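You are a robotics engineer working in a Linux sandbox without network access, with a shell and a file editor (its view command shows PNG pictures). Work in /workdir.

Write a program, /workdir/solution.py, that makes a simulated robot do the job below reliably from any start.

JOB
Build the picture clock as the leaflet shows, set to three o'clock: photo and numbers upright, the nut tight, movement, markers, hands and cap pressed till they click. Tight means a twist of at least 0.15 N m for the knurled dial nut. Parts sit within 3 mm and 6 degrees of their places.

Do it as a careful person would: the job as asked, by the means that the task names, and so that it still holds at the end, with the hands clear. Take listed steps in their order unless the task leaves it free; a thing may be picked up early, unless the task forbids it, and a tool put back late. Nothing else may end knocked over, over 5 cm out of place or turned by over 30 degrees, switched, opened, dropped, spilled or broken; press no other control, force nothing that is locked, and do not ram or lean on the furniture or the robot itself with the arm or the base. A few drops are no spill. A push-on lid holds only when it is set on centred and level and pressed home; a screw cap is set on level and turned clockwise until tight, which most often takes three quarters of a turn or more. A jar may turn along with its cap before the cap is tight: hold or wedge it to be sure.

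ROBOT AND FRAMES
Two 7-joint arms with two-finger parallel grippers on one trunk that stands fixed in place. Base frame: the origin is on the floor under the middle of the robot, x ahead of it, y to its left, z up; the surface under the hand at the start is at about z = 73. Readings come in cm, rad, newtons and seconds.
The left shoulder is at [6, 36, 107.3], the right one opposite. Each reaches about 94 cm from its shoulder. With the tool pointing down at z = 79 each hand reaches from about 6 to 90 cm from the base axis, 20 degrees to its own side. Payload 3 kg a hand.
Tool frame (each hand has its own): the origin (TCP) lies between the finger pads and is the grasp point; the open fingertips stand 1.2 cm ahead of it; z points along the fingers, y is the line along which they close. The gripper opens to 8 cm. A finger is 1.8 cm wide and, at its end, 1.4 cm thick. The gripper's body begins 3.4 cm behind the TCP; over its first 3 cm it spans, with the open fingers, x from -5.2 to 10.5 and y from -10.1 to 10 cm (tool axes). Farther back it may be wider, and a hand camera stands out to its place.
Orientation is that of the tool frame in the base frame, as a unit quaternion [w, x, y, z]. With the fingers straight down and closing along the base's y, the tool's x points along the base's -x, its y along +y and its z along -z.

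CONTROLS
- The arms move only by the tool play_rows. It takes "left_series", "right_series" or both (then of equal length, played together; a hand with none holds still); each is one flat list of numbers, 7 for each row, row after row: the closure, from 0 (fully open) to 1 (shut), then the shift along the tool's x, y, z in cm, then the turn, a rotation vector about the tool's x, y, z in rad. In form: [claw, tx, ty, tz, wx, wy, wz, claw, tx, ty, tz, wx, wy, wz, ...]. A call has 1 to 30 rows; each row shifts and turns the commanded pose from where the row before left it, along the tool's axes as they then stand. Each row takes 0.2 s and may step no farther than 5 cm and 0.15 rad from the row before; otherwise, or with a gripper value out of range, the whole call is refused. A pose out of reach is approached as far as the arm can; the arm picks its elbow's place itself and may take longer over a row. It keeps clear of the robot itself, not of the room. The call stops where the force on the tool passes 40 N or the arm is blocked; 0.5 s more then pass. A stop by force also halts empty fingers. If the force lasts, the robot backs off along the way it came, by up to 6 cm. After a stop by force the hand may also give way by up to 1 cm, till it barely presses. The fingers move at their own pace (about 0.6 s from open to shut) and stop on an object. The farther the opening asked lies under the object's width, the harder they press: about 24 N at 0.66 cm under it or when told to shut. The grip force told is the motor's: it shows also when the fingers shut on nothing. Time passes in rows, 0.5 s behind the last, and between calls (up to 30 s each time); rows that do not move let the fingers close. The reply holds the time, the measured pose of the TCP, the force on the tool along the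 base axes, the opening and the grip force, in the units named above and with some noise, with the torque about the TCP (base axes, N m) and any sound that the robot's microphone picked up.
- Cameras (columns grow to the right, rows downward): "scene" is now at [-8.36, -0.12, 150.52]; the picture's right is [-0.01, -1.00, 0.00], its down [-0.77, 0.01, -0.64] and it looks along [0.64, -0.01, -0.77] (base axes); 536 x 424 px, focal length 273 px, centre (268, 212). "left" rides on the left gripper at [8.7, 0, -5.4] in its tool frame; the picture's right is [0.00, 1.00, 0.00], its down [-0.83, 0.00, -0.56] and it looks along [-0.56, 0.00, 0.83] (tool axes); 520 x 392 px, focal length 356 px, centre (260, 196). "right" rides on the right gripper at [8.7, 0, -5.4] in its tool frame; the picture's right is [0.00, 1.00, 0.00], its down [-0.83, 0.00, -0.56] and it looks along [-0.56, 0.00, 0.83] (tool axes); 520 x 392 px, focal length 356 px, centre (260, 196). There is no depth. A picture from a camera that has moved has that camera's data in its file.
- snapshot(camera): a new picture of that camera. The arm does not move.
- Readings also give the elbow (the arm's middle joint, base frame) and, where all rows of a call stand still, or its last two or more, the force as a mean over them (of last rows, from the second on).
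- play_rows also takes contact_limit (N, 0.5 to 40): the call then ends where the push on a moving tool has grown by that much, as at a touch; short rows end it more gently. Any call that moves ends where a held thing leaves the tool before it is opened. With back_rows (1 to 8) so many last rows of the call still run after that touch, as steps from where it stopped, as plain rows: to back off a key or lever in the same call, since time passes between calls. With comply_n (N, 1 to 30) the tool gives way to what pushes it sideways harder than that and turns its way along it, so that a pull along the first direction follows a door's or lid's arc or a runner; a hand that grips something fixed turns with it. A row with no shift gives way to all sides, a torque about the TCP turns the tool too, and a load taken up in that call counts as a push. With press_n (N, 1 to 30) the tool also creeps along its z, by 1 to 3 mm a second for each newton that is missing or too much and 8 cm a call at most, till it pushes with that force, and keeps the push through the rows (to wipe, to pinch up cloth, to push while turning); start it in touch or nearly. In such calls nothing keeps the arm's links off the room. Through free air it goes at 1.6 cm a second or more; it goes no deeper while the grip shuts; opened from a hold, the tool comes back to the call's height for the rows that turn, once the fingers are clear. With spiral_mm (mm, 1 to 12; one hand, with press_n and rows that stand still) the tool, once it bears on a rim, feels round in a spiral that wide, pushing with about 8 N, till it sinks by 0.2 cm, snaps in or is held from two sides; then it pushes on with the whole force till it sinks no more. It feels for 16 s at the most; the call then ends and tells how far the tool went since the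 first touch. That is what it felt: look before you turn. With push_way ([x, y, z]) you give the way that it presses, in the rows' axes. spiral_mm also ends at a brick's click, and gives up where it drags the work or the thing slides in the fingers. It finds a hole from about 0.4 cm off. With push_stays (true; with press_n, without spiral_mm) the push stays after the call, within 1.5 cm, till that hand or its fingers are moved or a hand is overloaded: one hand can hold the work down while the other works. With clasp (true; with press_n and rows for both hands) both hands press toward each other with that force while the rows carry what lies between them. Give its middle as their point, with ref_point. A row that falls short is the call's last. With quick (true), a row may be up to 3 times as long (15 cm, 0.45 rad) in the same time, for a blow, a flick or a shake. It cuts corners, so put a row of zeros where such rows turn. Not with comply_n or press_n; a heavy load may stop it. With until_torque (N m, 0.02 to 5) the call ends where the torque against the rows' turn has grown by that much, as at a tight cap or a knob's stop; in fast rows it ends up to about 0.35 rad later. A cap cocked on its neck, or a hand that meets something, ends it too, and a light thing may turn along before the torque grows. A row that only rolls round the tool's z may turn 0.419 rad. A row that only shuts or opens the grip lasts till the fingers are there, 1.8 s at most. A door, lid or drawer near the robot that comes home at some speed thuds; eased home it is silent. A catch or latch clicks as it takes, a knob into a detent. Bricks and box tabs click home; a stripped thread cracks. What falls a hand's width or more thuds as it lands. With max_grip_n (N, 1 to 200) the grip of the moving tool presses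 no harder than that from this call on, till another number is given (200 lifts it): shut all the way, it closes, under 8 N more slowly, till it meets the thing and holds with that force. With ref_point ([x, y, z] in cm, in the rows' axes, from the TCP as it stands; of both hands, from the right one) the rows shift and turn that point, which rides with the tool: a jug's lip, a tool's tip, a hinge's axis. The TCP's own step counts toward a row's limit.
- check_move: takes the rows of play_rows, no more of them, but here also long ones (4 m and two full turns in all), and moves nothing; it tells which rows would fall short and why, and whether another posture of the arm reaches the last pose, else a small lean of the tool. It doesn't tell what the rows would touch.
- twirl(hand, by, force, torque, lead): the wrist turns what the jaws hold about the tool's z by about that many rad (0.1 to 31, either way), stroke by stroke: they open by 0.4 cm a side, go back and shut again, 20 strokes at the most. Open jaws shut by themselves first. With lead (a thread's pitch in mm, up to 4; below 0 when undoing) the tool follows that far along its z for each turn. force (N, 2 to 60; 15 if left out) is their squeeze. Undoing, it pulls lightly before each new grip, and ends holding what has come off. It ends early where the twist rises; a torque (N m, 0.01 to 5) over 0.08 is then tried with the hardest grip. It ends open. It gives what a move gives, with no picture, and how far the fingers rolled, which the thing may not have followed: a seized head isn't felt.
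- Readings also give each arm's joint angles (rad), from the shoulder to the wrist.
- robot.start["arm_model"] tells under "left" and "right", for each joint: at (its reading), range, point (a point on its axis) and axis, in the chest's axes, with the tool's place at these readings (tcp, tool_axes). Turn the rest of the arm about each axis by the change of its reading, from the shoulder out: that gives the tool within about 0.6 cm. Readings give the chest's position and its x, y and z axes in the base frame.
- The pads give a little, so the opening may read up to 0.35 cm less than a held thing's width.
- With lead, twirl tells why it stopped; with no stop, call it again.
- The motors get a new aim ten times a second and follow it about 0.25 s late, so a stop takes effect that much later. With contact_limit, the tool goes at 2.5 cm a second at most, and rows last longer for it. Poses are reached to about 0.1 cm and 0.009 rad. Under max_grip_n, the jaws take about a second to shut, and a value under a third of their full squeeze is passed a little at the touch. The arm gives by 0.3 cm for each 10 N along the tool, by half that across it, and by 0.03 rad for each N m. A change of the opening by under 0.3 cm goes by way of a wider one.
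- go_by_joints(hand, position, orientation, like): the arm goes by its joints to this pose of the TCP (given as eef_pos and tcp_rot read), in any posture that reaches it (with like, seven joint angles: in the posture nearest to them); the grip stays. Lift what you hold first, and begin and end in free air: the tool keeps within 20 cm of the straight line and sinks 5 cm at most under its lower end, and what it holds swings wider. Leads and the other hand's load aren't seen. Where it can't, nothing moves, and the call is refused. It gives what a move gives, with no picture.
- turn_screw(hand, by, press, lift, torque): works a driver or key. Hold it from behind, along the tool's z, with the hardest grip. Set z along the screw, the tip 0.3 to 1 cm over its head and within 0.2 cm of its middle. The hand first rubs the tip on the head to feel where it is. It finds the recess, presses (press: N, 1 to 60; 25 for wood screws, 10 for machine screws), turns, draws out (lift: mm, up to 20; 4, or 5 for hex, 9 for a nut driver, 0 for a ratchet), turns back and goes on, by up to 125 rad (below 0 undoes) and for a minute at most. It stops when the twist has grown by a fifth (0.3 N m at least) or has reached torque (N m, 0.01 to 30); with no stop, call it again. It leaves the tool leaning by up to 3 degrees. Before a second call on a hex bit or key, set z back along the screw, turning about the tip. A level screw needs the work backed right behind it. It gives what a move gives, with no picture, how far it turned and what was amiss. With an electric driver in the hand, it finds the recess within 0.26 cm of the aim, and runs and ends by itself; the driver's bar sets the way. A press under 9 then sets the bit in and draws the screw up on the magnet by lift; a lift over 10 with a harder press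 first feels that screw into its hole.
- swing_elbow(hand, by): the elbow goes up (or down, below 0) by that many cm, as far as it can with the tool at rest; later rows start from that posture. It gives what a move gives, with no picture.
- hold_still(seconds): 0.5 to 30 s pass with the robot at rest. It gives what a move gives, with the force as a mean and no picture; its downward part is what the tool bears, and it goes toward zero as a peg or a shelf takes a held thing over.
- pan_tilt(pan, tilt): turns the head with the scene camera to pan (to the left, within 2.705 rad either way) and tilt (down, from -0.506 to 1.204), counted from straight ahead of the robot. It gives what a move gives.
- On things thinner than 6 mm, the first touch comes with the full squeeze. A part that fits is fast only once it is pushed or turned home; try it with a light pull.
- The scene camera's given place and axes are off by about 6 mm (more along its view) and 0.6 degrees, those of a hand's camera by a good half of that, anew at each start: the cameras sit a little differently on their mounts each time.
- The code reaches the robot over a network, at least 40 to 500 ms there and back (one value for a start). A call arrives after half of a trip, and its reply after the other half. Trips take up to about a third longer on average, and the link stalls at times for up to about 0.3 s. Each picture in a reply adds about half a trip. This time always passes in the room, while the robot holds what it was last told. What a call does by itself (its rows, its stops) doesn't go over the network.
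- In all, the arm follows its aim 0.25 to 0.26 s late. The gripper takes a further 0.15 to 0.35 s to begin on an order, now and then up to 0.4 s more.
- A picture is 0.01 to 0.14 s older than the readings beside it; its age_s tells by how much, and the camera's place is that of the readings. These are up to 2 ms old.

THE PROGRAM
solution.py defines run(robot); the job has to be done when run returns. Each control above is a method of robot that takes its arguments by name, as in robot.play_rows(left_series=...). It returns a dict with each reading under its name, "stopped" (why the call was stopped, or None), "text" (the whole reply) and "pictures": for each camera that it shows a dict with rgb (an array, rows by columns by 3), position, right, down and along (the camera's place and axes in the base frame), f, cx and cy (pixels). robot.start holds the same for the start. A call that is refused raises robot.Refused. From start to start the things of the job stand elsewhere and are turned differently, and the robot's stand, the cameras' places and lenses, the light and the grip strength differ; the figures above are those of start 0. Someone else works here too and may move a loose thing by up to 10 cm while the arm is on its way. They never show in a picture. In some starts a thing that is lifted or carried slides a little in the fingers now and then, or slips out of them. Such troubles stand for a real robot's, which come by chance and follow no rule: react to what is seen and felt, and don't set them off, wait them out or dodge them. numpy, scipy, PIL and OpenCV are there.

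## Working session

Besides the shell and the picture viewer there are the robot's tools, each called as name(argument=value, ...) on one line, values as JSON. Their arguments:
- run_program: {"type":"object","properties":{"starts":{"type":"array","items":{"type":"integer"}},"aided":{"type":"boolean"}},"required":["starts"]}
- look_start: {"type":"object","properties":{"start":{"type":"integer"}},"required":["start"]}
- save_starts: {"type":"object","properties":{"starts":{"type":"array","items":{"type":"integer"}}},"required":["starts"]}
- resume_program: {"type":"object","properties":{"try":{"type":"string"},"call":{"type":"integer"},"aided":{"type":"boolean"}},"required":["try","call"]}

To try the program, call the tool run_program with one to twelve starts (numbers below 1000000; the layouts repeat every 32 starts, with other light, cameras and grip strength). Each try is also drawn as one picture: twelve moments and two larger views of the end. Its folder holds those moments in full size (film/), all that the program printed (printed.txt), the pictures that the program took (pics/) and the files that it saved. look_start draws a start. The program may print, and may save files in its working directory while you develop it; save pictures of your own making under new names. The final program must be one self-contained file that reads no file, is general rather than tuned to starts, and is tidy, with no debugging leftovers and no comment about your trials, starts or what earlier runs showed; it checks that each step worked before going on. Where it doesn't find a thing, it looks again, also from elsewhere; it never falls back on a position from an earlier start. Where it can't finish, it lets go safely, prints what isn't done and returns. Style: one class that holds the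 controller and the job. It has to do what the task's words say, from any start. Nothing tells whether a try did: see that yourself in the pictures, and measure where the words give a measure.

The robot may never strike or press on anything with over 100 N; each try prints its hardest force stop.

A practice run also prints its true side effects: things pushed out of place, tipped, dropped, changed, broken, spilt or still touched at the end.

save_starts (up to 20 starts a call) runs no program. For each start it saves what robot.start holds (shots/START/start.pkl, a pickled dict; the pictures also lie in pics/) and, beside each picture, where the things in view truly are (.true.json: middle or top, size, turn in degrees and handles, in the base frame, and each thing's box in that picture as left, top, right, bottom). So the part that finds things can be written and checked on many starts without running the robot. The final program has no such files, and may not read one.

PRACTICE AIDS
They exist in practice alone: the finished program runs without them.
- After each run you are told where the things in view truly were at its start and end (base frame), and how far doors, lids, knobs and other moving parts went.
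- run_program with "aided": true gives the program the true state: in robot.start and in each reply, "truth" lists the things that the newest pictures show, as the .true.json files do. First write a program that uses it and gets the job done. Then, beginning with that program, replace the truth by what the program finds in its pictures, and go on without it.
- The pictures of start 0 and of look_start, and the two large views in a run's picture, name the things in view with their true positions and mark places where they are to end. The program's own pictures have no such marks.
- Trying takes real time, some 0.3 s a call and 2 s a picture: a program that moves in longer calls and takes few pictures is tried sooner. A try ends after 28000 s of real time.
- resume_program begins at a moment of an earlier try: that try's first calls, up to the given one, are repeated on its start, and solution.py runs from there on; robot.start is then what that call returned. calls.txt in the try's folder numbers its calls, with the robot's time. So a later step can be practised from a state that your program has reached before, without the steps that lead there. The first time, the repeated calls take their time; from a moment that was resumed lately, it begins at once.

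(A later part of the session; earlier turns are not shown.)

```bash
cd /workdir; sed -n 942,1295p solution.py
```

```text
        part.number, part.pose = number, part.pose @ yawed((0, 0, 0), turn * QUARTER)


# ---------------------------------------------------------------- room for the hand and reach of the arm

SIDES = {"left": 1, "right": -1}
UPPER_ARM, FOREARM = 32.65, 39.25
PARKED = {hand: tool_pose((40, 37 * side, 108), 0) for hand, side in SIDES.items()}
READY = {hand: tool_pose((62, 16 * side, 102), -0.3 * side) for hand, side in SIDES.items()}


def lattice(xs, ys, zs, spacing):
    """Points on the sides and on the leading face of a box in the tool's frame."""
    points = np.array(list(product(*(np.linspace(*ends, 2 + int(np.ptp(ends) / spacing)) for ends in (xs, ys, zs)))))
    return points[(points == points.max(0)).any(1) | (points == points.min(0))[:, :2].any(1)]


FINGER = np.vstack([lattice((-0.9, 0.9), (0, 1.4), (-0.7, 1.2), 0.65),
                    [(x, y, z) for x in (-1.1, 0, 1.1) for y, z in ((2.1, -1.6), (2.8, -2.6))]])
BODY = np.vstack([lattice((-2.1, 2.1), (-10.2, 10.2), (-4.6, -3.4), 1.3),
                  lattice((-2.2, 2.2), (-10.2, 10.2), (-13, -6), 2.3),
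                  lattice((-5.2, -2), (-1.6, 1.6), (-8.5, -4.5), 1.3),
                  lattice((3, 10.5), (-1.5, 1.5), (-8.3, -5.3), 1.4),
                  *[np.c_[ring(4.6, count=14), np.full(14, z)] for z in (-11, -14, -17, -20, -23, -27)]])
SIGHT = np.linspace((1.7, 0, -1.5), (8.6, 0, -7.5), 9)
WRIST = np.vstack([np.c_[ring(7 * np.cos(a), count=14), np.full(14, -7 * np.sin(a))] for a in (0, 0.6, 1.1, 1.4)])


def widened(heights):
    """The heights as the fingers and the hand's body must respect them, each with four growing margins."""
    def grown(margins):
        return np.dstack([cv2.dilate(heights, disc(beside)) + TABLE + over for beside, over in margins])

    return Bag(fingers=grown(((0.2, 0.08), (0.2, 0.08), (0.4, 0.08), (0.8, 0.08))),
               body=grown(((0.4, 0.2), (0.8, 0.35), (1.4, 0.5), (2.6, 0.8))))


def posture(hand, tools):
    """For each tool pose: the wrist's place and bend, the spare reach, the yaw, and the last joint's twist."""
    shoulder, along = np.array([6, 36 * SIDES[hand], 107.3]), tools[:, :3, 2]
    flange = tools[:, :3, 3] - 20.7 * along
    outward = unit((flange - shoulder) * (1, 1, 0))
    wrist = flange - 8.8 * unit(outward - along * (outward * along).sum(1, keepdims=True))
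    span = np.linalg.norm(wrist - shoulder, axis=1)
    forearm_dip = (np.arccos(np.clip((FOREARM ** 2 + span ** 2 - UPPER_ARM ** 2) / (2 * FOREARM * span), -1, 1))
                   - np.arcsin((wrist - shoulder)[:, 2] / span) + 0.21)
    middle = np.arctan2(outward[:, 1], outward[:, 0]) - SIDES[hand] * np.pi / 4
    twist = wrap(np.arctan2(-tools[:, 0, 1], tools[:, 1, 1]) - middle)
    return Bag(wrist=wrist, bend=np.arccos(np.clip((outward * along).sum(1), -1, 1)) - forearm_dip,
               slack=UPPER_ARM + FOREARM - span, yaw=middle + twist, twist=twist)


def intrusion(heights, tools, points, origins=None):
    """For each tool pose and margin, how far the points lie under the heights."""
    world = (points @ tools[:, :3, :3].transpose(0, 2, 1) if origins is None else points) \
        + (tools[:, :3, 3] if origins is None else origins)[:, None]
    return (heights[map_cells(world)] - np.float32(world[..., 2:])).max(1)


def finger_points(opening):
    return np.vstack([(FINGER + (0, opening / 2, 0)) * (1, side, 1) for side in (1, -1)])


def effort(hand, tools, opening, room, lenient=False):
    """How awkward each tool pose is for the hand: 0 with room and reach to spare, infinite where it can't be."""
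    tools = np.reshape(tools, (-1, 4, 4))
    arm, across = posture(hand, tools), -SIDES[hand] * tools[:, 1, 3]
    slack, twist = arm.slack, np.abs(arm.twist)
    cost = ramp(-slack, -4, -0.7) + 0.6 * ramp(twist, 1.2, 2.55) + ramp(across, 6, 24)
    cost += 4 * ramp(-slack, -0.7, 0.3) + 2 * ramp(twist, 2.55, 2.8) + 3 * ramp(-arm.bend, 0.3, 0.6)
    cost[(slack < 0.7 - 0.7 * lenient) | (slack > 46 + 3 * lenient)] = np.inf
    cost[(twist > 2.55 + 0.25 * lenient) | (across > 24 + lenient)] = np.inf
    possible = np.flatnonzero(np.isfinite(cost))
    for chunk in (possible[k:k + 300] for k in range(0, len(possible), 300)):
        for depth in (intrusion(room.fingers, tools[chunk], finger_points(opening)),
                      np.maximum(intrusion(room.body, tools[chunk], BODY),
                                 intrusion(room.body, tools[chunk], WRIST, arm.wrist[chunk]))):
            cost[chunk] += np.array([np.inf, 3 if lenient else np.inf, 1.2, 0.35, 0])[(depth <= 0).sum(1)]
    return cost


def path(hand, start, end, step=4.0, turn=0.14):
    """Tool poses from start (left out) to end, turning the way that the last joint allows."""
    ends = np.array([start, end])
    first, last = (np.r_[tool[:3, 3], yaw, turn_between(np.eye(4), inverse(tool_pose((0, 0, 0), yaw)) @ tool)]
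                   for tool, yaw in zip(ends, posture(hand, ends).yaw))
    way = last - first
    count = int(max(np.linalg.norm(way[:3]) / step, (abs(way[3]) + np.linalg.norm(way[4:])) / turn)) + 1
    return [tool_pose(x[:3], x[3]) @ rigid(turn=x[4:]) for x in np.linspace(first, last, count + 1)[1:]]


def sweep(hand, start, goals, step=4.0, turn=0.14):
    poses = [start]
    for goal in goals:
        poses += path(hand, poses[-1], goal, step, turn)
    return poses


def raised(tool, by):
    return shifted(tool, by * UP)


def shortfall(hand, tools, load, room):
    """For each tool pose and each of three margins, how much higher the hand and its load must be to pass there."""
    wrist = intrusion(room.body, tools, WRIST, posture(hand, tools).wrist)
    return np.max([intrusion(room.body, tools, load), intrusion(room.body, tools, BODY), wrist], 0)[:, 1:] + 1.0


def route(hand, start, end, load, room):
    """Waypoints from start to end: up as far as the fingers and their load need, across and down."""
    def drawn_in(tool, by, height):
        inward = np.r_[(42, 8 * SIDES[hand]) - tool[:2, 3], 0]
        return shifted(tool, inward * min(1, by / (np.linalg.norm(inward) + 1e-6)) + max(0, height - tool[2, 3]) * UP)

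    def waypoints(first, last, height):
        return [drawn_in(tool, by, height) for tool, by in ((start, 0), (start, first), (end, last), (end, 0))]

    options = []
    for first, last in ((0, 0), (10, 0), (0, 10), (10, 10), (22, 22)):
        tools = np.array(sweep(hand, start, waypoints(first, last, 0), 1.5))
        arm, depth = posture(hand, tools), shortfall(hand, tools, load, room)
        for margin, risk in enumerate((8, 3, 0)):
            height = np.max((tools[:, 2, 3] + depth[:, margin])[depth[:, margin] > 0], initial=TABLE)
            cost = risk + max(0, height - 82) + 0.3 * (first + last) + 20 * max(0, 0.5 - arm.slack.min())
            options.append((cost, first, last, height))
    _, first, last, height = min(options)
    if height > 112:
        raise RuntimeError("there is no clear way for the hand")
    return waypoints(first, last, height) + [end]


def kept_low(hand, start, waypoints, load, room):
    """The route, let down wherever there is room under it, so that a part can't fall far and bounce away."""
    stops = np.array(sweep(hand, waypoints[0], waypoints[1:-1], 9, 1.0))
    spare = [-shortfall(hand, np.array(sweep(hand, first, [second], 1.5)), load, room).max()
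             for first, second in zip(stops, stops[1:])]
    least = np.maximum(np.linspace(start[2, 3], waypoints[-1][2, 3], len(stops)), TABLE + 6.5)
    drops = np.min([[np.inf] + spare, spare + [np.inf], stops[:, 2, 3] - least], 0)
    return [raised(stop, -max(0, drop)) for stop, drop in zip(stops, drops)] + waypoints[-1:]


# ---------------------------------------------------------------- the leaflet's steps and how to hold the parts

def handling(width, band, low, entry, force):
    """How to hold and fit a part: its width between the fingers, the heights on it that they may pinch, the
    least height of the fingertips over its foot, how high over its seat it can first touch, and the push."""
    return Bag(width=width, band=band, low=low, entry=entry, force=force)


HANDLING = {
    "movement": handling(1.2, (2.2, 3.8), 2.0, 3.1, 20), "photo": handling(3.36, (0.45, 1.4), 0.57, 4.5, 10),
    "nut": handling(2.6, (0, 0.76), 0.2, 3.1, 5), "tile": handling(2.6, (0.8, 1.7), 1.08, 0.8, 12),
    "stud": handling(1.6, (0.8, 1.6), 1.08, 0.8, 12), "hour": handling(1.8, (0, 0.8), 0.2, 2.2, 12),
    "minute": handling(1.8, (0, 0.8), 0.2, 1.3, 12), "cap": handling(1.62, (0, 0.8), 0.18, 0.5, 12),
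    "candle": handling(2.2, (6.0, 7.8), 5.8, 0, 0),
}
BLADES = {"hour": (1, 0, 0), "minute": (0, 1, 0)}
# The tilts that a fallen part may be put down in on its way to standing upright, with their costs.
UPRIGHTING = [(0, 0), (0.15, 1.5), (0.55, 3.5), (0.95, 4), (1.3, 4.5), (QUARTER, 5), (1.75, 5.5), (1.85, 6.5),
              (1.95, 8)]


def leaflet_steps(case):
    def step(name, kind, seat, number=None):
        return Bag(name=name, kind=kind, seat=rigid(seat), number=number, surveys=0, done=False)

    holes = sorted(STUD_HOLES, key=lambda hole: carry(case, (*hole, 0))[1])
    return [step("movement", "movement", (0, 0, 0.5)),
            step("photo", "photo", (0, 0, 2.3), 0),
            step("nut", "nut", (0, 0, 3.7)),
            *[step(f"tile {number}", "tile", (*hole, CASE_TOP - PIN), number) for number, hole in TILE_HOLES.items()],
            *[step(f"stud {k + 1}", "stud", (*hole, CASE_TOP - PIN)) for k, hole in enumerate(holes)],
            step("hour hand", "hour", (0, 0, 4.6)),
            step("minute hand", "minute", (0, 0, 5.5)),
            step("cap", "cap", (0, 0, 6.3))]


def upright(part):
    return lean(part.pose) < 0.2


def on_case(part):
    return lowest(SHAPES[part.kind].corners, part.pose) > TABLE + RACK_TOP + 0.3


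def short_of(part, tool, by):
    """The tool that far short of its grasp on the part: above it, or drawn back from under a tipped movement's box."""
    return tool @ rigid(-by * UP) if part.kind == "movement" and lean(part.pose) > 1.7 else raised(tool, by)


def slides(tool, yaw, line):
    """Level shifts of the tool that keep enough of the line between its pads, as (tool pose, cost); the best first."""
    found = []
    for slide in np.linspace(-1.6, 1.6, 17):
        slid = shifted(tool, slide * np.array([np.cos(yaw), np.sin(yaw), 0]))
        x, _, z = ((line - slid[:3, 3]) @ slid[:3, :3]).T
        pinched = (np.abs(x) < 0.75) & (z < 1.2)
        length = pinched.mean() * np.linalg.norm(line[-1] - line[0])
        if length > 0.28:
            cost = 4 * max(0, 0.55 - length) + 0.8 * abs(x[pinched].mean()) + 2 * max(0, z[pinched].mean() - 0.9)
            found.append((slid, cost))
    return sorted(found, key=lambda grasp: grasp[1])


def grasps(part, manner):
    """Ways to pinch the part, as a list of groups of (tool pose, cost); those of a group differ only by a shift.

    A part that stands upright, or has a wide foot, is taken by its top; another one wherever it lies free.
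    A rough pinch comes from any side, so that the part may turn as the fingers close. One that is
    set aside has the part by one finger, which sweeps it along the table toward the other.
    """
    how, axis, corners = HANDLING[part.kind], part.pose[:3, 2], SHAPES[part.kind].corners
    floor, tilted = lowest(corners, part.pose), abs(axis[2]) < 0.95 and not manner.rough
    by_its_top = not manner.aside and (upright(part) or part.kind in SPINNING and axis[2] > -0.65 and not manner.rough)
    bearing = np.arctan2(axis[1], axis[0]) if tilted else heading(part.pose)
    frame = part.pose if by_its_top else yawed((0, 0, floor), bearing)
    pose = inverse(frame) @ part.pose
    line = carry(pose, np.outer(np.linspace(*how.band, 17), UP))
    count = 4 if part.kind == "tile" and not manner.rough else 48 if manner.lenient else 24
    pitches = (0, -0.2, 0.2, -0.35, 0.35, -0.5, 0.5, 0.6, -0.65, -0.8) if upright(part) or manner.aside else \
        np.arange(-1.5, 1.55, 0.1) if by_its_top else np.arange(-0.88, 0.6, 0.08)
    limits = [how.low] if by_its_top else (0.15, 0.6, 1.05) if on_case(part) else [0.15]
    groups = []
    for yaw, pitch, limit in product(turns(2 if tilted and not by_its_top else count), pitches, limits):
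        tool = tool_pose(line[8], yaw, pitch)
        cost = (2.5 if by_its_top or manner.rough else 0.5) * abs(pitch)
        cost += 6 * abs((frame @ tool)[2, 1]) + 2 * (limit - limits[0])
        if manner.rough:
            across = carry(inverse(tool) @ pose, corners)[:, 1]
            spare = manner.opening - np.ptp(across)
            tool = tool @ rigid((0, (across.min() + across.max() + manner.aside * (spare - 0.5)) / 2, 0))
            cost += abs(np.sin(2 * yaw)) if spare > 0.3 else np.inf
        if part.kind in BLADES:
            toward_camera = tool_pose((0, 0, 0), yaw)[:3, 0] @ pose[:3, :3] @ BLADES[part.kind]
            cost += 0.8 * (1 - toward_camera) if abs(toward_camera) > 0.6 else 3
            cost += 0 if by_its_top or manner.rough or abs(toward_camera) > 0.95 else np.inf
            limit += 0.1 * (abs(toward_camera) <= 0.6)
        if cost < np.inf and (frame @ tool)[2, 2] < -0.6:
            tool = raised(tool, max(limit - lowest(FINGER, tool), -0.3))
            groups.append([(frame @ slid, cost + more) for slid, more in slides(tool, yaw, line)
                           if lowest(finger_points(manner.opening), frame @ slid) > floor + 0.12][:6])
    return [group for group in groups if group]


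def touches(part):
    """Ways to set the tip of one open finger on the part's top or on its blade, grouped like grasps."""
    points = [np.r_[hub_of(part)[:2], carry(part.pose, SHAPES[part.kind].corners)[:, 2].max()]]
    if part.kind in BLADES:
        blade = np.array(BLADES[part.kind])
        points.append(carry(part.pose, ((SHAPES[part.kind].corners @ blade).max() - 0.8) * blade + 0.15 * UP))
    groups = []
    for point, yaw, pitch, side in product(points, turns(48), (-0.2, -0.5, -0.65, -0.8), (1, -1)):
        tool = tool_pose(point, yaw, pitch) @ rigid(turn=(0.02 * side, 0, 0)) @ rigid((0.9, -4.7 * side, -1.2))
        groups.append([(tool, abs(pitch))])
    return groups


def pickups(part, hand, room, manner, failures=()):
    """The grasps that the hand can reach, as (the tool's pose in the part's frame, cost); the best first.

    A grasp costs more if the camera can't see the part from it or if one like it has failed. After two, it is left out.
    """
    def distrust(tool):
        alike = sum(gap(old, tool) < 2 and angle_between(old, tool) < 0.5 for old in failures)
        return (0, 3, np.inf)[min(alike, 2)] + 3 * (intrusion(room.fingers, tool[None], SIGHT)[0, 0] > 0)

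    groups = touches(part) if manner.drags else grasps(part, manner)
    costs = iter(effort(hand, [tool for group in groups for tool, _ in group], manner.opening, room, manner.lenient))
    best = [min(((tool, cost + next(costs)) for tool, cost in group), key=lambda grasp: grasp[1]) for group in groups]
    holds = [(inverse(part.pose) @ tool, cost + distrust(tool)) for tool, cost in best]
    return sorted((hold for hold in holds if hold[1] < np.inf), key=lambda hold: hold[1])


def manner_of(opening, lenient=True, rough=False, aside=0, drags=False):
    """A way to go about a part: the opening, whether the hand may come very near other things, the kind of hold."""
    return Bag(opening=opening, lenient=lenient, rough=rough, aside=aside, drags=drags)


def manners(part):
    """Ways to go about picking the part up, from the safest to the last resort."""
    width = HANDLING[part.kind].width
    ways = [manner_of(width + 1.2, False), manner_of(width + 0.5, False), manner_of(width + 0.35)]
    if part.kind == "tile" or part.kind in (*ROUND, *BLADES) and not upright(part):
        ways += [manner_of(width + more, rough=True) for more in (1.4, 1.0, 0.6)]
    if part.kind not in (*LARGE, "candle") and not on_case(part):
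        ways += [manner_of(opening, lenient, True, aside)
                 for lenient, opening, aside in product((False, True), (4.5, 6, 8), (1, -1))]
    return ways


def access(part, heights, failures):
    """The cost of the safest way to pinch the part among these heights; infinite if there is none."""
    room = widened(heights)
    for rank, manner in enumerate(manner for manner in manners(part) if not manner.aside):
        costs = [cost for hand in SIDES for _, cost in pickups(part, hand, room, manner, failures)]
        if costs:
            return 2 * rank + min(costs)
    return np.inf


def layings(part, hold, spots, yaw, rough):
    """Poses to put the held part down in, as (pose, cost): upright, or else nearer to it, or at least in the open."""
    now, closing, corners = lean(part.pose), (part.pose @ hold)[:3, 1], SHAPES[part.kind].corners
    tilts = [(now, 0 if upright(part) else 12 + 12 * part.layings)]
    if not rough:
        tilts = [(0, 0)] if upright(part) else tilts + [(tilt, cost) for tilt, cost in UPRIGHTING if tilt < now - 0.3]
    axes = (closing, -closing) if now > 3 else [unit(np.cross(part.pose[:3, 2], UP))]
    for (tilt, cost), axis in product(tilts, axes):
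        turned = rigid(turn=(now - tilt) * axis) @ part.pose
        if (turned @ hold)[2, 2] < -0.55:
            turned = raised(turned, TABLE - min(lowest(corners, turned), lowest(FINGER, turned @ hold) - 0.12))
            cost += (10 if tilt < 0.2 else 1) * (lowest(corners, turned) - TABLE)
            for turn in turns(12):
                pose = yawed((0, 0, 0), turn) @ turned
                astray = 0 if part.kind in ROUND else 0.2 * abs(wrap(heading(pose) - yaw))
                for place, crowding in spots:
                    yield shifted(pose, np.r_[place - pose[:2, 3], 0]), cost + crowding + astray


def cheapest_moves(hand, options, release, room, lenient=False):
    """Of the options (hold, end pose of the part, cost), those whose end the hand can reach, with their whole cost."""
    costs = effort(hand, [end @ hold for hold, end, _ in options], release, room, lenient)
    costs += [cost for _, _, cost in options]
    return [Bag(hand=hand, hold=options[k][0], end=options[k][1], cost=costs[k])
            for k in np.argsort(costs)[:12] if costs[k] < np.inf]


def open_spots(heights, count=3):
    """Places on the table where both hands have the most room to put a part down, as (place, cost)."""
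    cost = (ramp(-distance_to(heights > 0), -8, -2.5) * 3 + ramp(-distance_to(heights > 3), -13, -5)
            + np.linalg.norm((PLACES - (44, 0)) / (14, 22), axis=-1) ** 2 + 9 * (PLACES[..., 0] < 36))
    spots = []
    for _ in range(count):
        spots.append((peak(-cost), 0.5 * cost.min()))
        cost[away_from(peak(-cost)) < 7] = np.inf
    return spots


def camera_at(eye, yaw, pitch):
    """The tool pose that has its camera at this place."""
    return tool_pose(eye - (tool_pose((0, 0, 0), yaw, pitch) @ MOUNT)[:3, 3], yaw, pitch)


def viewing_pose(point, yaw, pitch, distance):
    """The tool pose whose camera looks at the point from that far."""
    return camera_at(point - distance * (tool_pose((0, 0, 0), yaw, pitch) @ MOUNT)[:3, 2], yaw, pitch)


def downward(tool, force):
    """The options of play_rows for a push straight down."""
    return {"press_n": force, "push_way": (-tool[2, :3]).tolist()}


# ---------------------------------------------------------------- the robot at work
```

run_program(starts=[365,366,367,368,369,370,371,372,373,374,375])

```text
start 365: the program ran to its end; ended at 1180 s after 651 calls; force stops 0; side effects: none; picture: runs/047_start365/film.png
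truly, at the start (base frame, cm): square clock case middle [69.3, -18.0, 74.8], turned -90.0 degrees; lake photo dial middle [62.9, -40.6, 73.7], turned -84.0 degrees; clock movement middle [73.7, -56.1, 76.1], turned -113.0 degrees; knurled dial nut middle [53.1, -32.0, 73.4], turned -76.0 degrees; number twelve tile middle [85.9, 4.5, 73.8], turned 140.0 degrees; number three tile middle [41.7, -1.7, 73.8], turned 7.0 degrees; number six tile middle [80.8, -5.1, 73.8], turned 108.0 degrees; number nine tile middle [51.9, -23.7, 73.8], turned -40.0 degrees; round hour stud middle [53.4, -5.2, 73.8], turned 175.0 degrees; round hour stud middle [80.9, -0.5, 73.8], turned 36.0 degrees; round hour stud middle [52.0, -11.2, 73.8], turned -74.0 degrees; short hour hand middle [59.4, -53.3, 73.4], turned -176.0 degrees; long minute hand middle [78.9, -41.4, 73.4], turned 89.0 degrees; domed center cap middle [53.0, -43.8, 73.6], turned -167.0 degrees; drip pan middle [57.0, 49.5, 73.5], turned -90.0 degrees; finial foot middle [57.0, 40.5, 73.9], turned -90.0 degrees
truly, at the end (base frame, cm): square clock case middle [68.9, -18.4, 74.8], turned -90.0 degrees; lake photo dial middle [67.6, -18.4, 76.0], turned -90.0 degrees; clock movement middle [66.9, -18.4, 76.7], turned -90.0 degrees; knurled dial nut middle [67.6, -18.4, 77.1], turned -77.0 degrees; number twelve tile middle [75.4, -18.4, 76.7], turned -91.0 degrees; number three tile middle [67.6, -26.2, 76.7], turned -90.0 degrees; number six tile middle [59.8, -18.3, 76.7], turned -90.0 degrees; number nine tile middle [67.7, -10.6, 76.7], turned -90.0 degrees; round hour stud middle [75.4, -22.9, 76.7], turned 123.0 degrees; round hour stud middle [59.9, -13.8, 76.7], turned -82.0 degrees; round hour stud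 middle [72.2, -10.6, 76.7], turned -64.0 degrees; round hour stud middle [59.8, -22.8, 76.7], turned -98.0 degrees; round hour stud middle [63.2, -10.5, 76.7], turned 3.0 degrees; round hour stud middle [63.1, -26.1, 76.7], turned -131.0 degrees; round hour stud middle [75.5, -13.9, 76.7], turned 97.0 degrees; round hour stud middle [72.1, -26.2, 76.7], turned -151.0 degrees
The clock is built and set to three o'clock.

start 366: the program ran to its end; ended at 1346 s after 707 calls; force stops 0; side effects: none; picture: runs/047_start366/film.png
truly, at the start (base frame, cm): square clock case middle [64.4, -10.0, 74.8], turned -90.0 degrees; lake photo dial middle [61.0, -49.6, 73.7], turned 84.0 degrees; clock movement middle [73.9, -54.3, 76.1], turned -174.0 degrees; knurled dial nut middle [44.8, -38.2, 73.4], turned 55.0 degrees; number twelve tile middle [41.3, -6.4, 73.8], turned -81.0 degrees; number three tile middle [78.1, 17.1, 73.8], turned -174.0 degrees; number six tile middle [44.3, -15.2, 73.8], turned 76.0 degrees; number nine tile middle [80.1, 23.3, 73.8], turned 94.0 degrees; round hour stud middle [66.8, 28.1, 73.7], turned -135.0 degrees; round hour stud middle [43.6, -22.3, 73.8], turned -43.0 degrees; round hour stud middle [49.8, -9.4, 73.8], turned 33.0 degrees; round hour stud middle [73.6, 25.9, 73.8], turned 169.0 degrees; round hour stud middle [72.7, 12.6, 73.8], turned -17.0 degrees; short hour hand middle [92.8, -37.5, 73.4], turned -120.0 degrees; long minute hand middle [83.6, -39.5, 73.4], turned -131.0 degrees; domed center cap middle [66.9, -32.3, 73.6], turned 147.0 degrees
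truly, at the end (base frame, cm): square clock case middle [64.0, -10.2, 74.8], turned -91.0 degrees; lake photo dial middle [62.8, -10.2, 76.0], turned -91.0 degrees; clock movement middle [62.0, -10.1, 76.7], turned -92.0 degrees; knurled dial nut middle [62.7, -10.2, 77.1], turned 155.0 degrees; number twelve tile middle [70.5, -10.3, 76.7], turned -91.0 degrees; number three tile middle [62.6, -18.0, 76.7], turned -91.0 degrees; number six tile middle [54.9, -10.0, 76.7], turned -92.0 degrees; number nine tile middle [62.9, -2.4, 76.7], turned -91.0 degrees; round hour stud middle [58.4, -2.3, 76.7], turned 157.0 degrees; round hour stud middle [55.0, -5.5, 76.7], turned 1.0 degrees; round hour stud middle [54.9, -14.5, 76.7], turned 65.0 degrees; round hour stud middle [58.1, -17.9, 76.7], turned 105.0 degrees; round hour stud middle [70.4, -14.8, 76.7], turned -58.0 degrees; round hour stud middle [67.1, -18.0, 76.7], turned 118.0 degrees; round hour stud middle [67.4, -2.4, 76.7], turned -55.0 degrees; round hour stud middle [70.6, -5.8, 76.7], turned -91.0 degrees
Setback: the part is not where it was
The clock is built and set to three o'clock.

start 367: the program ran to its end; ended at 1242 s after 692 calls; force stops 0; side effects: none; picture: runs/047_start367/film.png
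truly, at the start (base frame, cm): square clock case middle [70.3, -22.0, 74.8], turned -89.0 degrees; lake photo dial middle [66.6, -43.8, 73.7], turned -166.0 degrees; clock movement middle [73.6, -59.7, 76.1], turned -87.0 degrees; knurled dial nut middle [77.2, -47.9, 73.4], turned -115.0 degrees; number twelve tile middle [53.8, 6.0, 73.8], turned -44.0 degrees; number three tile middle [75.9, 12.4, 73.8], turned -30.0 degrees; number six tile middle [77.7, -3.6, 73.8], turned -12.0 degrees; number nine tile middle [48.1, 3.0, 73.8], turned 118.0 degrees; round hour stud middle [53.3, -13.8, 73.8], turned -51.0 degrees; round hour stud middle [81.9, 13.7, 73.8], turned 116.0 degrees; round hour stud middle [53.3, -19.1, 73.8], turned -163.0 degrees; round hour stud middle [86.6, 5.8, 73.8], turned -16.0 degrees; round hour stud middle [81.3, 0.9, 73.8], turned 0.0 degrees; round hour stud middle [46.6, -9.4, 73.8], turned 107.0 degrees; round hour stud middle [53.1, -8.7, 73.8], turned 54.0 degrees; short hour hand middle [53.4, -33.0, 73.4], turned -128.0 degrees
truly, at the end (base frame, cm): square clock case middle [69.5, -22.4, 74.8], turned -91.0 degrees; lake photo dial middle [68.2, -22.4, 76.0], turned -91.0 degrees; knurled dial nut middle [68.2, -22.4, 77.1], turned -101.0 degrees; number twelve tile middle [76.0, -22.5, 76.7], turned -92.0 degrees; number three tile middle [68.1, -30.2, 76.7], turned -91.0 degrees; number six tile middle [60.4, -22.2, 76.7], turned -92.0 degrees; number nine tile middle [68.4, -14.6, 76.7], turned -92.0 degrees; round hour stud middle [60.5, -17.7, 76.7], turned 51.0 degrees; round hour stud middle [72.9, -14.7, 76.7], turned 67.0 degrees; round hour stud middle [72.6, -30.2, 76.7], turned -164.0 degrees; round hour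 stud middle [63.9, -14.5, 76.7], turned -17.0 degrees; round hour stud middle [63.6, -30.1, 76.7], turned 30.0 degrees; round hour stud middle [76.1, -18.0, 76.7], turned 44.0 degrees; round hour stud middle [75.9, -27.0, 76.7], turned 75.0 degrees; round hour stud middle [60.3, -26.7, 76.7], turned 35.0 degrees; short hour hand middle [68.2, -24.0, 78.0], turned -91.0 degrees
Setback: the fingers did not get the part
Setback: the fingers did not get the part
Setback: the fingers did not get the part
The clock is built and set to three o'clock.

start 368: the program ran to its end; ended at 1133 s after 667 calls; force stops 0; side effects: none; picture: runs/047_start368/film.png
truly, at the start (base frame, cm): square clock case middle [60.3, -23.4, 74.8], turned -91.0 degrees; lake photo dial middle [74.7, -58.3, 73.7], turned -112.0 degrees; clock movement middle [60.0, -50.3, 76.1], turned -152.0 degrees; knurled dial nut middle [33.9, -32.6, 73.4], turned 24.0 degrees; number twelve tile middle [49.0, 10.4, 73.8], turned 5.0 degrees; number three tile middle [44.8, 0.5, 73.8], turned -72.0 degrees; number six tile middle [43.0, -21.4, 73.8], turned -162.0 degrees; number nine tile middle [74.0, 12.7, 73.8], turned 2.0 degrees; round hour stud middle [79.5, -11.7, 73.8], turned -13.0 degrees; round hour stud middle [61.4, -9.5, 73.8], turned 127.0 degrees; round hour stud middle [48.5, 19.4, 73.8], turned 112.0 degrees; round hour stud middle [84.1, 11.5, 73.8], turned -173.0 degrees; round hour stud middle [53.6, -9.2, 73.8], turned 94.0 degrees; round hour stud middle [78.4, 9.4, 73.8], turned -128.0 degrees; round hour stud middle [73.5, -2.7, 73.8], turned 116.0 degrees; short hour hand middle [36.9, -38.5, 73.4], turned -1.0 degrees
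truly, at the end (base frame, cm): square clock case middle [59.7, -23.7, 74.8], turned -93.0 degrees; lake photo dial middle [58.5, -23.7, 76.0], turned -93.0 degrees; clock movement middle [57.8, -23.7, 76.7], turned -93.0 degrees; knurled dial nut middle [58.5, -23.7, 77.1], turned -14.0 degrees; number twelve tile middle [66.2, -24.0, 76.7], turned -93.0 degrees; number three tile middle [58.1, -31.5, 76.7], turned -93.0 degrees; number six tile middle [50.7, -23.3, 76.7], turned -93.0 degrees; number nine tile middle [58.8, -15.9, 76.7], turned -92.0 degrees; round hour stud middle [63.3, -16.1, 76.7], turned -17.0 degrees; round hour stud middle [66.4, -19.5, 76.7], turned -144.0 degrees; round hour stud middle [50.9, -18.8, 76.7], turned 139.0 degrees; round hour stud middle [66.1, -28.5, 76.7], turned -130.0 degrees; round hour stud middle [62.6, -31.7, 76.7], turned 93.0 degrees; round hour stud middle [53.6, -31.3, 76.7], turned 110.0 degrees; round hour stud middle [54.3, -15.7, 76.7], turned 140.0 degrees; round hour stud middle [50.5, -27.8, 76.7], turned 83.0 degrees
The clock is built and set to three o'clock.

start 369: the program ran to its end; ended at 1210 s after 710 calls; force stops 0; side effects: none; picture: runs/047_start369/film.png
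truly, at the start (base frame, cm): square clock case middle [65.0, -2.2, 74.8], turned -90.0 degrees; lake photo dial middle [36.6, -10.9, 73.7], turned -100.0 degrees; clock movement middle [35.2, -31.3, 76.1], turned 73.0 degrees; knurled dial nut middle [63.3, -17.1, 73.4], turned 72.0 degrees; number twelve tile middle [47.6, 1.6, 73.8], turned 72.0 degrees; number three tile middle [68.3, 10.3, 73.9], turned 81.0 degrees; number six tile middle [41.4, 0.9, 73.8], turned -162.0 degrees; number nine tile middle [49.9, 28.7, 73.8], turned 98.0 degrees; round hour stud middle [73.4, 19.4, 73.8], turned -56.0 degrees; round hour stud middle [65.1, 36.6, 73.8], turned 159.0 degrees; round hour stud middle [47.9, -10.7, 73.8], turned -50.0 degrees; round hour stud middle [73.5, 26.8, 73.8], turned 56.0 degrees; round hour stud middle [80.8, 28.5, 73.8], turned -34.0 degrees; round hour stud middle [74.4, 15.7, 73.8], turned -139.0 degrees; short hour hand middle [91.7, -27.7, 73.4], turned -89.0 degrees; long minute hand middle [58.2, -23.7, 73.4], turned 69.0 degrees
truly, at the end (base frame, cm): square clock case middle [64.7, -2.0, 74.8], turned -90.0 degrees; lake photo dial middle [63.4, -2.1, 76.0], turned -90.0 degrees; clock movement middle [62.7, -2.0, 76.7], turned -91.0 degrees; knurled dial nut middle [63.4, -2.0, 77.1], turned -32.0 degrees; number twelve tile middle [71.2, -2.1, 76.7], turned -91.0 degrees; number three tile middle [63.4, -9.8, 76.7], turned -90.0 degrees; number six tile middle [55.6, -2.0, 76.7], turned -90.0 degrees; number nine tile middle [63.4, 5.8, 76.7], turned -91.0 degrees; round hour stud middle [67.9, -9.9, 76.7], turned -56.0 degrees; round hour stud middle [71.2, -6.6, 76.7], turned 112.0 degrees; round hour stud middle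 [55.6, 2.5, 76.7], turned -23.0 degrees; round hour stud middle [71.2, 2.4, 76.7], turned 118.0 degrees; round hour stud middle [58.9, -9.8, 76.7], turned -70.0 degrees; round hour stud middle [58.9, 5.8, 76.7], turned 39.0 degrees; round hour stud middle [67.9, 5.7, 76.7], turned 12.0 degrees; round hour stud middle [55.6, -6.5, 76.7], turned 175.0 degrees
Setback: the part slipped out of the fingers
The clock is built and set to three o'clock.

start 370: the program ran to its end; ended at 1258 s after 726 calls; force stops 0; side effects: none; picture: runs/047_start370/film.png
truly, at the start (base frame, cm): square clock case middle [66.1, -21.1, 74.8], turned -86.0 degrees; lake photo dial middle [59.1, -44.7, 73.7], turned 180.0 degrees; clock movement middle [57.1, -61.4, 76.1], turned 36.0 degrees; number twelve tile middle [76.3, 16.6, 73.8], turned 66.0 degrees; number three tile middle [74.1, 8.9, 73.8], turned 1.0 degrees; number six tile middle [74.1, 3.5, 73.8], turned -31.0 degrees; number nine tile middle [35.4, -7.3, 73.8], turned 37.0 degrees; round hour stud middle [46.9, -12.2, 73.8], turned -146.0 degrees; round hour stud middle [47.7, 9.6, 73.8], turned 150.0 degrees; round hour stud middle [82.0, 8.2, 73.8], turned 140.0 degrees; round hour stud middle [46.6, 5.4, 73.8], turned 2.0 degrees; round hour stud middle [76.4, -5.5, 73.8], turned -62.0 degrees; round hour stud middle [51.3, -13.4, 73.8], turned -45.0 degrees; short hour hand middle [71.5, -36.8, 73.4], turned 88.0 degrees; long minute hand middle [75.6, -55.1, 73.4], turned 79.0 degrees; marker rack middle [61.0, 2.5, 73.8], turned -90.0 degrees
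truly, at the end (base frame, cm): square clock case middle [66.0, -21.4, 74.8], turned -85.0 degrees; lake photo dial middle [64.7, -21.6, 76.0], turned -85.0 degrees; clock movement middle [64.0, -21.6, 76.7], turned -85.0 degrees; knurled dial nut middle [64.7, -21.5, 77.1], turned -95.0 degrees; number twelve tile middle [72.5, -20.9, 76.7], turned -85.0 degrees; number three tile middle [65.4, -29.3, 76.7], turned -85.0 degrees; number six tile middle [57.0, -22.2, 76.7], turned -85.0 degrees; number nine tile middle [64.1, -13.8, 76.7], turned -85.0 degrees; round hour stud middle [57.3, -26.7, 76.7], turned -82.0 degrees; round hour stud middle [56.6, -17.7, 76.7], turned 145.0 degrees; round hour stud middle [68.5, -13.4, 76.7], turned -52.0 degrees; round hour stud middle [72.9, -25.3, 76.7], turned 115.0 degrees; round hour stud middle [59.6, -14.2, 76.7], turned 134.0 degrees; round hour stud middle [72.1, -16.4, 76.7], turned 5.0 degrees; round hour stud middle [60.9, -29.7, 76.7], turned -56.0 degrees; round hour stud middle [69.9, -28.9, 76.7], turned -26.0 degrees
The clock is built and set to three o'clock.

start 371: the program ran to its end; ended at 1268 s after 790 calls; force stops 0; side effects: none; picture: runs/047_start371/film.png
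truly, at the start (base frame, cm): square clock case middle [66.7, -5.8, 74.8], turned -91.0 degrees; lake photo dial middle [70.5, -32.2, 73.7], turned -21.0 degrees; clock movement middle [36.1, -16.4, 76.1], turned -105.0 degrees; knurled dial nut middle [63.0, -49.2, 73.4], turned 114.0 degrees; number twelve tile middle [49.7, 0.2, 73.8], turned 66.0 degrees; number three tile middle [48.5, 16.2, 73.8], turned 17.0 degrees; number six tile middle [51.1, 34.9, 73.8], turned -5.0 degrees; number nine tile middle [75.4, 13.2, 73.8], turned 15.0 degrees; round hour stud middle [73.6, 21.7, 73.8], turned -89.0 degrees; round hour stud middle [85.6, 16.1, 73.8], turned 113.0 degrees; round hour stud middle [80.7, 30.7, 73.8], turned -103.0 degrees; round hour stud middle [79.1, 39.9, 73.8], turned 137.0 degrees; round hour stud middle [77.0, 8.2, 73.8], turned -96.0 degrees; short hour hand middle [50.9, -11.7, 73.4], turned 55.0 degrees; long minute hand middle [55.7, -24.7, 73.4], turned 179.0 degrees; domed center cap middle [63.8, -42.9, 73.6], turned 132.0 degrees
truly, at the end (base frame, cm): square clock case middle [66.5, -6.0, 74.8], turned -92.0 degrees; lake photo dial middle [65.2, -5.9, 76.0], turned -92.0 degrees; clock movement middle [64.5, -6.0, 76.7], turned -91.0 degrees; knurled dial nut middle [65.2, -6.0, 77.1], turned 165.0 degrees; number twelve tile middle [73.0, -6.2, 76.7], turned -92.0 degrees; number three tile middle [65.0, -13.8, 76.7], turned -91.0 degrees; number six tile middle [57.4, -5.8, 76.7], turned -92.0 degrees; number nine tile middle [65.4, 1.8, 76.7], turned -92.0 degrees; round hour stud middle [73.1, -1.7, 76.7], turned 13.0 degrees; round hour stud middle [60.9, 1.9, 76.7], turned 118.0 degrees; round hour stud middle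 [57.3, -10.3, 76.7], turned -89.0 degrees; round hour stud middle [69.9, 1.7, 76.7], turned 136.0 degrees; round hour stud middle [72.9, -10.7, 76.7], turned -168.0 degrees; round hour stud middle [60.5, -13.7, 76.7], turned 39.0 degrees; round hour stud middle [57.5, -1.3, 76.7], turned 157.0 degrees; round hour stud middle [69.5, -13.9, 76.7], turned 142.0 degrees
Setback: the part is not where it was
Setback: the part slipped out of the fingers
Setback: the part slipped out of the fingers
Setback: the arm was stopped: stopped in row 3 (left hand): the held thing left the tool; the commanded pose is now the measured one
Setback: the part slipped out of the fingers
The clock is built and set to three o'clock.

start 372: the program ran to its end; ended at 1124 s after 672 calls; force stops 0; side effects: none; picture: runs/047_start372/film.png
truly, at the start (base frame, cm): square clock case middle [69.3, -13.0, 74.8], turned -90.0 degrees; lake photo dial middle [58.4, -37.9, 73.7], turned 1.0 degrees; clock movement middle [58.7, -51.3, 76.1], turned 147.0 degrees; knurled dial nut middle [76.2, -45.2, 73.4], turned -15.0 degrees; number twelve tile middle [80.3, 23.5, 73.8], turned 180.0 degrees; number three tile middle [51.9, 21.7, 73.8], turned 0.0 degrees; number six tile middle [77.9, 9.1, 73.8], turned -113.0 degrees; number nine tile middle [53.3, 2.4, 73.8], turned -68.0 degrees; round hour stud middle [81.6, 2.2, 73.8], turned 46.0 degrees; round hour stud middle [61.7, 30.1, 73.8], turned -116.0 degrees; round hour stud middle [53.5, -4.2, 73.8], turned -141.0 degrees; round hour stud middle [62.9, 25.8, 73.8], turned -12.0 degrees; round hour stud middle [84.2, 10.2, 73.8], turned 98.0 degrees; short hour hand middle [70.6, -38.7, 73.4], turned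 15.0 degrees; long minute hand middle [77.5, -35.9, 73.4], turned 176.0 degrees; short candle middle [66.0, 29.5, 77.4], turned -90.0 degrees
truly, at the end (base frame, cm): square clock case middle [68.9, -13.1, 74.8], turned -91.0 degrees; lake photo dial middle [67.6, -13.2, 76.0], turned -91.0 degrees; knurled dial nut middle [67.6, -13.1, 77.1], turned -29.0 degrees; number twelve tile middle [75.4, -13.2, 76.7], turned -91.0 degrees; number three tile middle [67.5, -20.9, 76.7], turned -91.0 degrees; number six tile middle [59.8, -13.0, 76.7], turned -91.0 degrees; number nine tile middle [67.7, -5.3, 76.7], turned -91.0 degrees; round hour stud middle [63.2, -5.3, 76.7], turned 76.0 degrees; round hour stud middle [59.7, -17.5, 76.7], turned -90.0 degrees; round hour stud middle [75.3, -17.7, 76.7], turned -76.0 degrees; round hour stud middle [72.0, -21.0, 76.7], turned -156.0 degrees; round hour stud middle [75.4, -8.7, 76.7], turned -91.0 degrees; round hour stud middle [63.0, -20.9, 76.7], turned 164.0 degrees; round hour stud middle [59.8, -8.5, 76.7], turned -136.0 degrees; round hour stud middle [72.2, -5.4, 76.7], turned 98.0 degrees; short hour hand middle [67.6, -14.8, 78.0], turned -89.0 degrees
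The clock is built and set to three o'clock.

start 373: the program ran to its end; ended at 1485 s after 822 calls; force stops 0; side effects: none; picture: runs/047_start373/film.png
truly, at the start (base frame, cm): square clock case middle [74.6, -14.6, 74.8], turned -92.0 degrees; lake photo dial middle [79.6, -54.5, 73.7], turned -25.0 degrees; clock movement middle [67.6, -37.5, 76.1], turned 88.0 degrees; knurled dial nut middle [81.8, -36.0, 73.4], turned -95.0 degrees; number twelve tile middle [69.8, 0.0, 73.8], turned -107.0 degrees; number three tile middle [88.4, 16.0, 73.8], turned -77.0 degrees; number six tile middle [76.4, -0.4, 73.8], turned 82.0 degrees; number nine tile middle [57.4, -0.5, 73.8], turned -60.0 degrees; round hour stud middle [50.6, 18.4, 73.8], turned -79.0 degrees; round hour stud middle [82.6, 16.0, 73.8], turned -22.0 degrees; round hour stud middle [82.8, -0.7, 73.8], turned -178.0 degrees; round hour stud middle [88.2, 5.3, 73.8], turned -4.0 degrees; round hour stud middle [58.0, -14.6, 73.8], turned 71.0 degrees; round hour stud middle [57.0, 26.6, 73.8], turned 56.0 degrees; round hour stud middle [65.1, -30.8, 73.8], turned 85.0 degrees; short hour hand middle [78.2, -30.0, 73.4], turned -171.0 degrees
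truly, at the end (base frame, cm): square clock case middle [74.7, -15.2, 74.8], turned -92.0 degrees; lake photo dial middle [73.4, -15.1, 76.0], turned -92.0 degrees; knurled dial nut middle [73.4, -15.1, 77.1], turned -149.0 degrees; number twelve tile middle [81.2, -15.4, 76.7], turned -91.0 degrees; number three tile middle [73.1, -22.9, 76.7], turned -92.0 degrees; number six tile middle [65.7, -14.8, 76.7], turned -92.0 degrees; number nine tile middle [73.8, -7.3, 76.7], turned -92.0 degrees; round hour stud middle [65.5, -19.3, 76.7], turned -50.0 degrees; round hour stud middle [81.4, -10.9, 76.7], turned -79.0 degrees; round hour stud middle [65.8, -10.3, 76.7], turned 89.0 degrees; round hour stud middle [81.0, -19.9, 76.7], turned -6.0 degrees; round hour stud middle [77.6, -23.1, 76.7], turned 8.0 degrees; round hour stud middle [69.3, -7.1, 76.7], turned 11.0 degrees; round hour stud middle [68.6, -22.7, 76.7], turned 85.0 degrees; short hour hand middle [73.4, -16.7, 78.0], turned -92.0 degrees; round foot middle [62.0, 37.5, 73.9], turned -90.0 degrees
Setback: the part slipped out of the fingers
Setback: the part is not where it was
Setback: the part slipped out of the fingers
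The clock is built and set to three o'clock.

start 374: the program ran to its end; ended at 1287 s after 780 calls; force stops 0; side effects: none; picture: runs/047_start374/film.png
truly, at the start (base frame, cm): square clock case middle [63.9, -3.5, 74.8], turned -87.0 degrees; lake photo dial middle [60.6, -26.5, 73.7], turned -81.0 degrees; clock movement middle [73.5, -24.1, 76.1], turned 120.0 degrees; knurled dial nut middle [56.3, -37.5, 73.4], turned 136.0 degrees; number twelve tile middle [71.3, 10.9, 73.8], turned -65.0 degrees; number three tile middle [48.4, 10.7, 73.9], turned 160.0 degrees; number six tile middle [75.4, 38.4, 73.8], turned 107.0 degrees; number nine tile middle [71.5, 25.1, 73.8], turned 121.0 degrees; round hour stud middle [57.6, 29.8, 74.7], turned 149.0 degrees; round hour stud middle [70.0, 13.3, 73.8], turned 31.0 degrees; round hour stud middle [46.3, 33.4, 73.8], turned -73.0 degrees; round hour stud middle [73.7, 20.7, 73.8], turned -81.0 degrees; round hour stud middle [47.0, 1.9, 73.8], turned -84.0 degrees; short hour hand middle [93.1, -33.4, 73.4], turned -130.0 degrees; long minute hand middle [65.6, -41.9, 73.4], turned 38.0 degrees; domed center cap middle [51.8, -36.0, 73.6], turned 44.0 degrees
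truly, at the end (base frame, cm): square clock case middle [63.5, -3.6, 74.8], turned -86.0 degrees; lake photo dial middle [62.3, -3.7, 76.0], turned -86.0 degrees; clock movement middle [61.5, -3.7, 76.7], turned -86.0 degrees; knurled dial nut middle [62.2, -3.7, 77.1], turned 160.0 degrees; number twelve tile middle [70.0, -3.2, 76.7], turned -86.0 degrees; number three tile middle [62.7, -11.5, 76.7], turned -87.0 degrees; number six tile middle [54.4, -4.2, 76.7], turned -86.0 degrees; number nine tile middle [61.7, 4.1, 76.7], turned -87.0 degrees; round hour stud middle [69.7, 1.3, 76.7], turned 103.0 degrees; round hour stud middle [66.2, 4.4, 76.7], turned -64.0 degrees; round hour stud middle [67.2, -11.2, 76.7], turned -64.0 degrees; round hour stud middle [70.3, -7.7, 76.7], turned 39.0 degrees; round hour stud middle [54.7, -8.7, 76.7], turned -64.0 degrees; round hour stud middle [58.2, -11.8, 76.7], turned -97.0 degrees; short hour hand middle [62.3, -5.3, 78.0], turned -86.0 degrees; long minute hand middle [64.9, -3.5, 78.9], turned -87.0 degrees
The clock is built and set to three o'clock.

start 375: the program ran to its end; ended at 1360 s after 802 calls; force stops 0; side effects: none; picture: runs/047_start375/film.png
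truly, at the start (base frame, cm): square clock case middle [64.3, -13.0, 74.8], turned -90.0 degrees; lake photo dial middle [47.6, -38.8, 73.7], turned -146.0 degrees; clock movement middle [72.8, -49.7, 76.1], turned -166.0 degrees; knurled dial nut middle [63.6, -40.2, 73.4], turned 139.0 degrees; number twelve tile middle [61.7, 0.3, 73.8], turned -98.0 degrees; number three tile middle [74.4, 19.3, 73.8], turned 129.0 degrees; number six tile middle [47.4, 18.5, 73.8], turned 40.0 degrees; number nine tile middle [82.0, 12.1, 73.8], turned -2.0 degrees; round hour stud middle [68.0, -28.7, 73.8], turned -164.0 degrees; round hour stud middle [74.3, 2.3, 73.8], turned 6.0 degrees; round hour stud middle [76.0, 23.9, 73.8], turned -3.0 degrees; round hour stud middle [61.0, 15.2, 74.7], turned 118.0 degrees; short hour hand middle [64.8, -52.6, 73.4], turned -59.0 degrees; long minute hand middle [47.4, -22.5, 73.4], turned -91.0 degrees; domed center cap middle [74.7, -41.8, 73.6], turned -136.0 degrees; short candle middle [61.0, 29.5, 77.4], turned -90.0 degrees
truly, at the end (base frame, cm): square clock case middle [64.1, -13.4, 74.8], turned -91.0 degrees; lake photo dial middle [62.8, -13.4, 76.0], turned -91.0 degrees; clock movement middle [62.1, -13.3, 76.7], turned -90.0 degrees; knurled dial nut middle [62.8, -13.3, 77.1], turned 154.0 degrees; number twelve tile middle [70.6, -13.4, 76.7], turned -91.0 degrees; number three tile middle [62.7, -21.1, 76.7], turned -91.0 degrees; number six tile middle [55.0, -13.3, 76.7], turned -90.0 degrees; number nine tile middle [62.9, -5.6, 76.7], turned -91.0 degrees; round hour stud middle [58.4, -5.5, 76.7], turned -121.0 degrees; round hour stud middle [67.2, -21.2, 76.7], turned 32.0 degrees; round hour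 stud middle [70.6, -17.9, 76.7], turned -166.0 degrees; round hour stud middle [67.4, -5.6, 76.7], turned -23.0 degrees; round hour stud middle [70.7, -8.9, 76.7], turned -6.0 degrees; round hour stud middle [55.1, -8.8, 76.7], turned 119.0 degrees; round hour stud middle [58.2, -21.1, 76.7], turned 46.0 degrees; round hour stud middle [55.0, -17.8, 76.7], turned -168.0 degrees
Setback: the part is not where it was
Setback: the part slipped out of the fingers
Setback: the part slipped out of the fingers
The clock is built and set to three o'clock.
```

```bash
cd /workdir; ls runs/047_start365 runs/047_start365/pics | tail -14; cat > /tmp/ends.py <<'E'
import sys,glob,cv2,numpy as np
run=sys.argv[1]; ims=[]
for d in sorted(glob.glob(f'/workdir/runs/{run}_start*')):
    ps=sorted(glob.glob(d+'/pics/*.png'))
    im=cv2.imread(ps[-1]); cv2.putText(im,d.split('start')[1]+' '+ps[-1].split('/')[-1],(5,20),0,0.6,(0,0,255),2); ims.append(cv2.resize(im,(520,392)))
while len(ims)%4: ims.append(np.zeros_like(ims[0]))
cv2.imwrite(f'/workdir/v/ends{run}.png',np.vstack([np.hstack(ims[k:k+4]) for k in range(0,len(ims),4)]))
E
python /tmp/ends.py 047; head -5 runs/047_start365/calls.txt | cut -c1-300; grep -c . runs/047_start365/calls.txt; grep -i -E "torque|twirl" runs/047_start365/calls.txt | cut -c1-300
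```

```text
670_right.json
670_right.png
679_right.json
679_right.png
683_right.json
683_right.png
689_right.json
689_right.png
692_right.json
692_right.png
696_right.json
696_right.png
699_right.json
699_right.png
1 3.6 s play_rows
2 3.9 s snapshot
3 4.2 s snapshot
4 6.2 s play_rows
5 6.4 s snapshot
651
157 321.3 s twirl
182 425.9 s twirl
```

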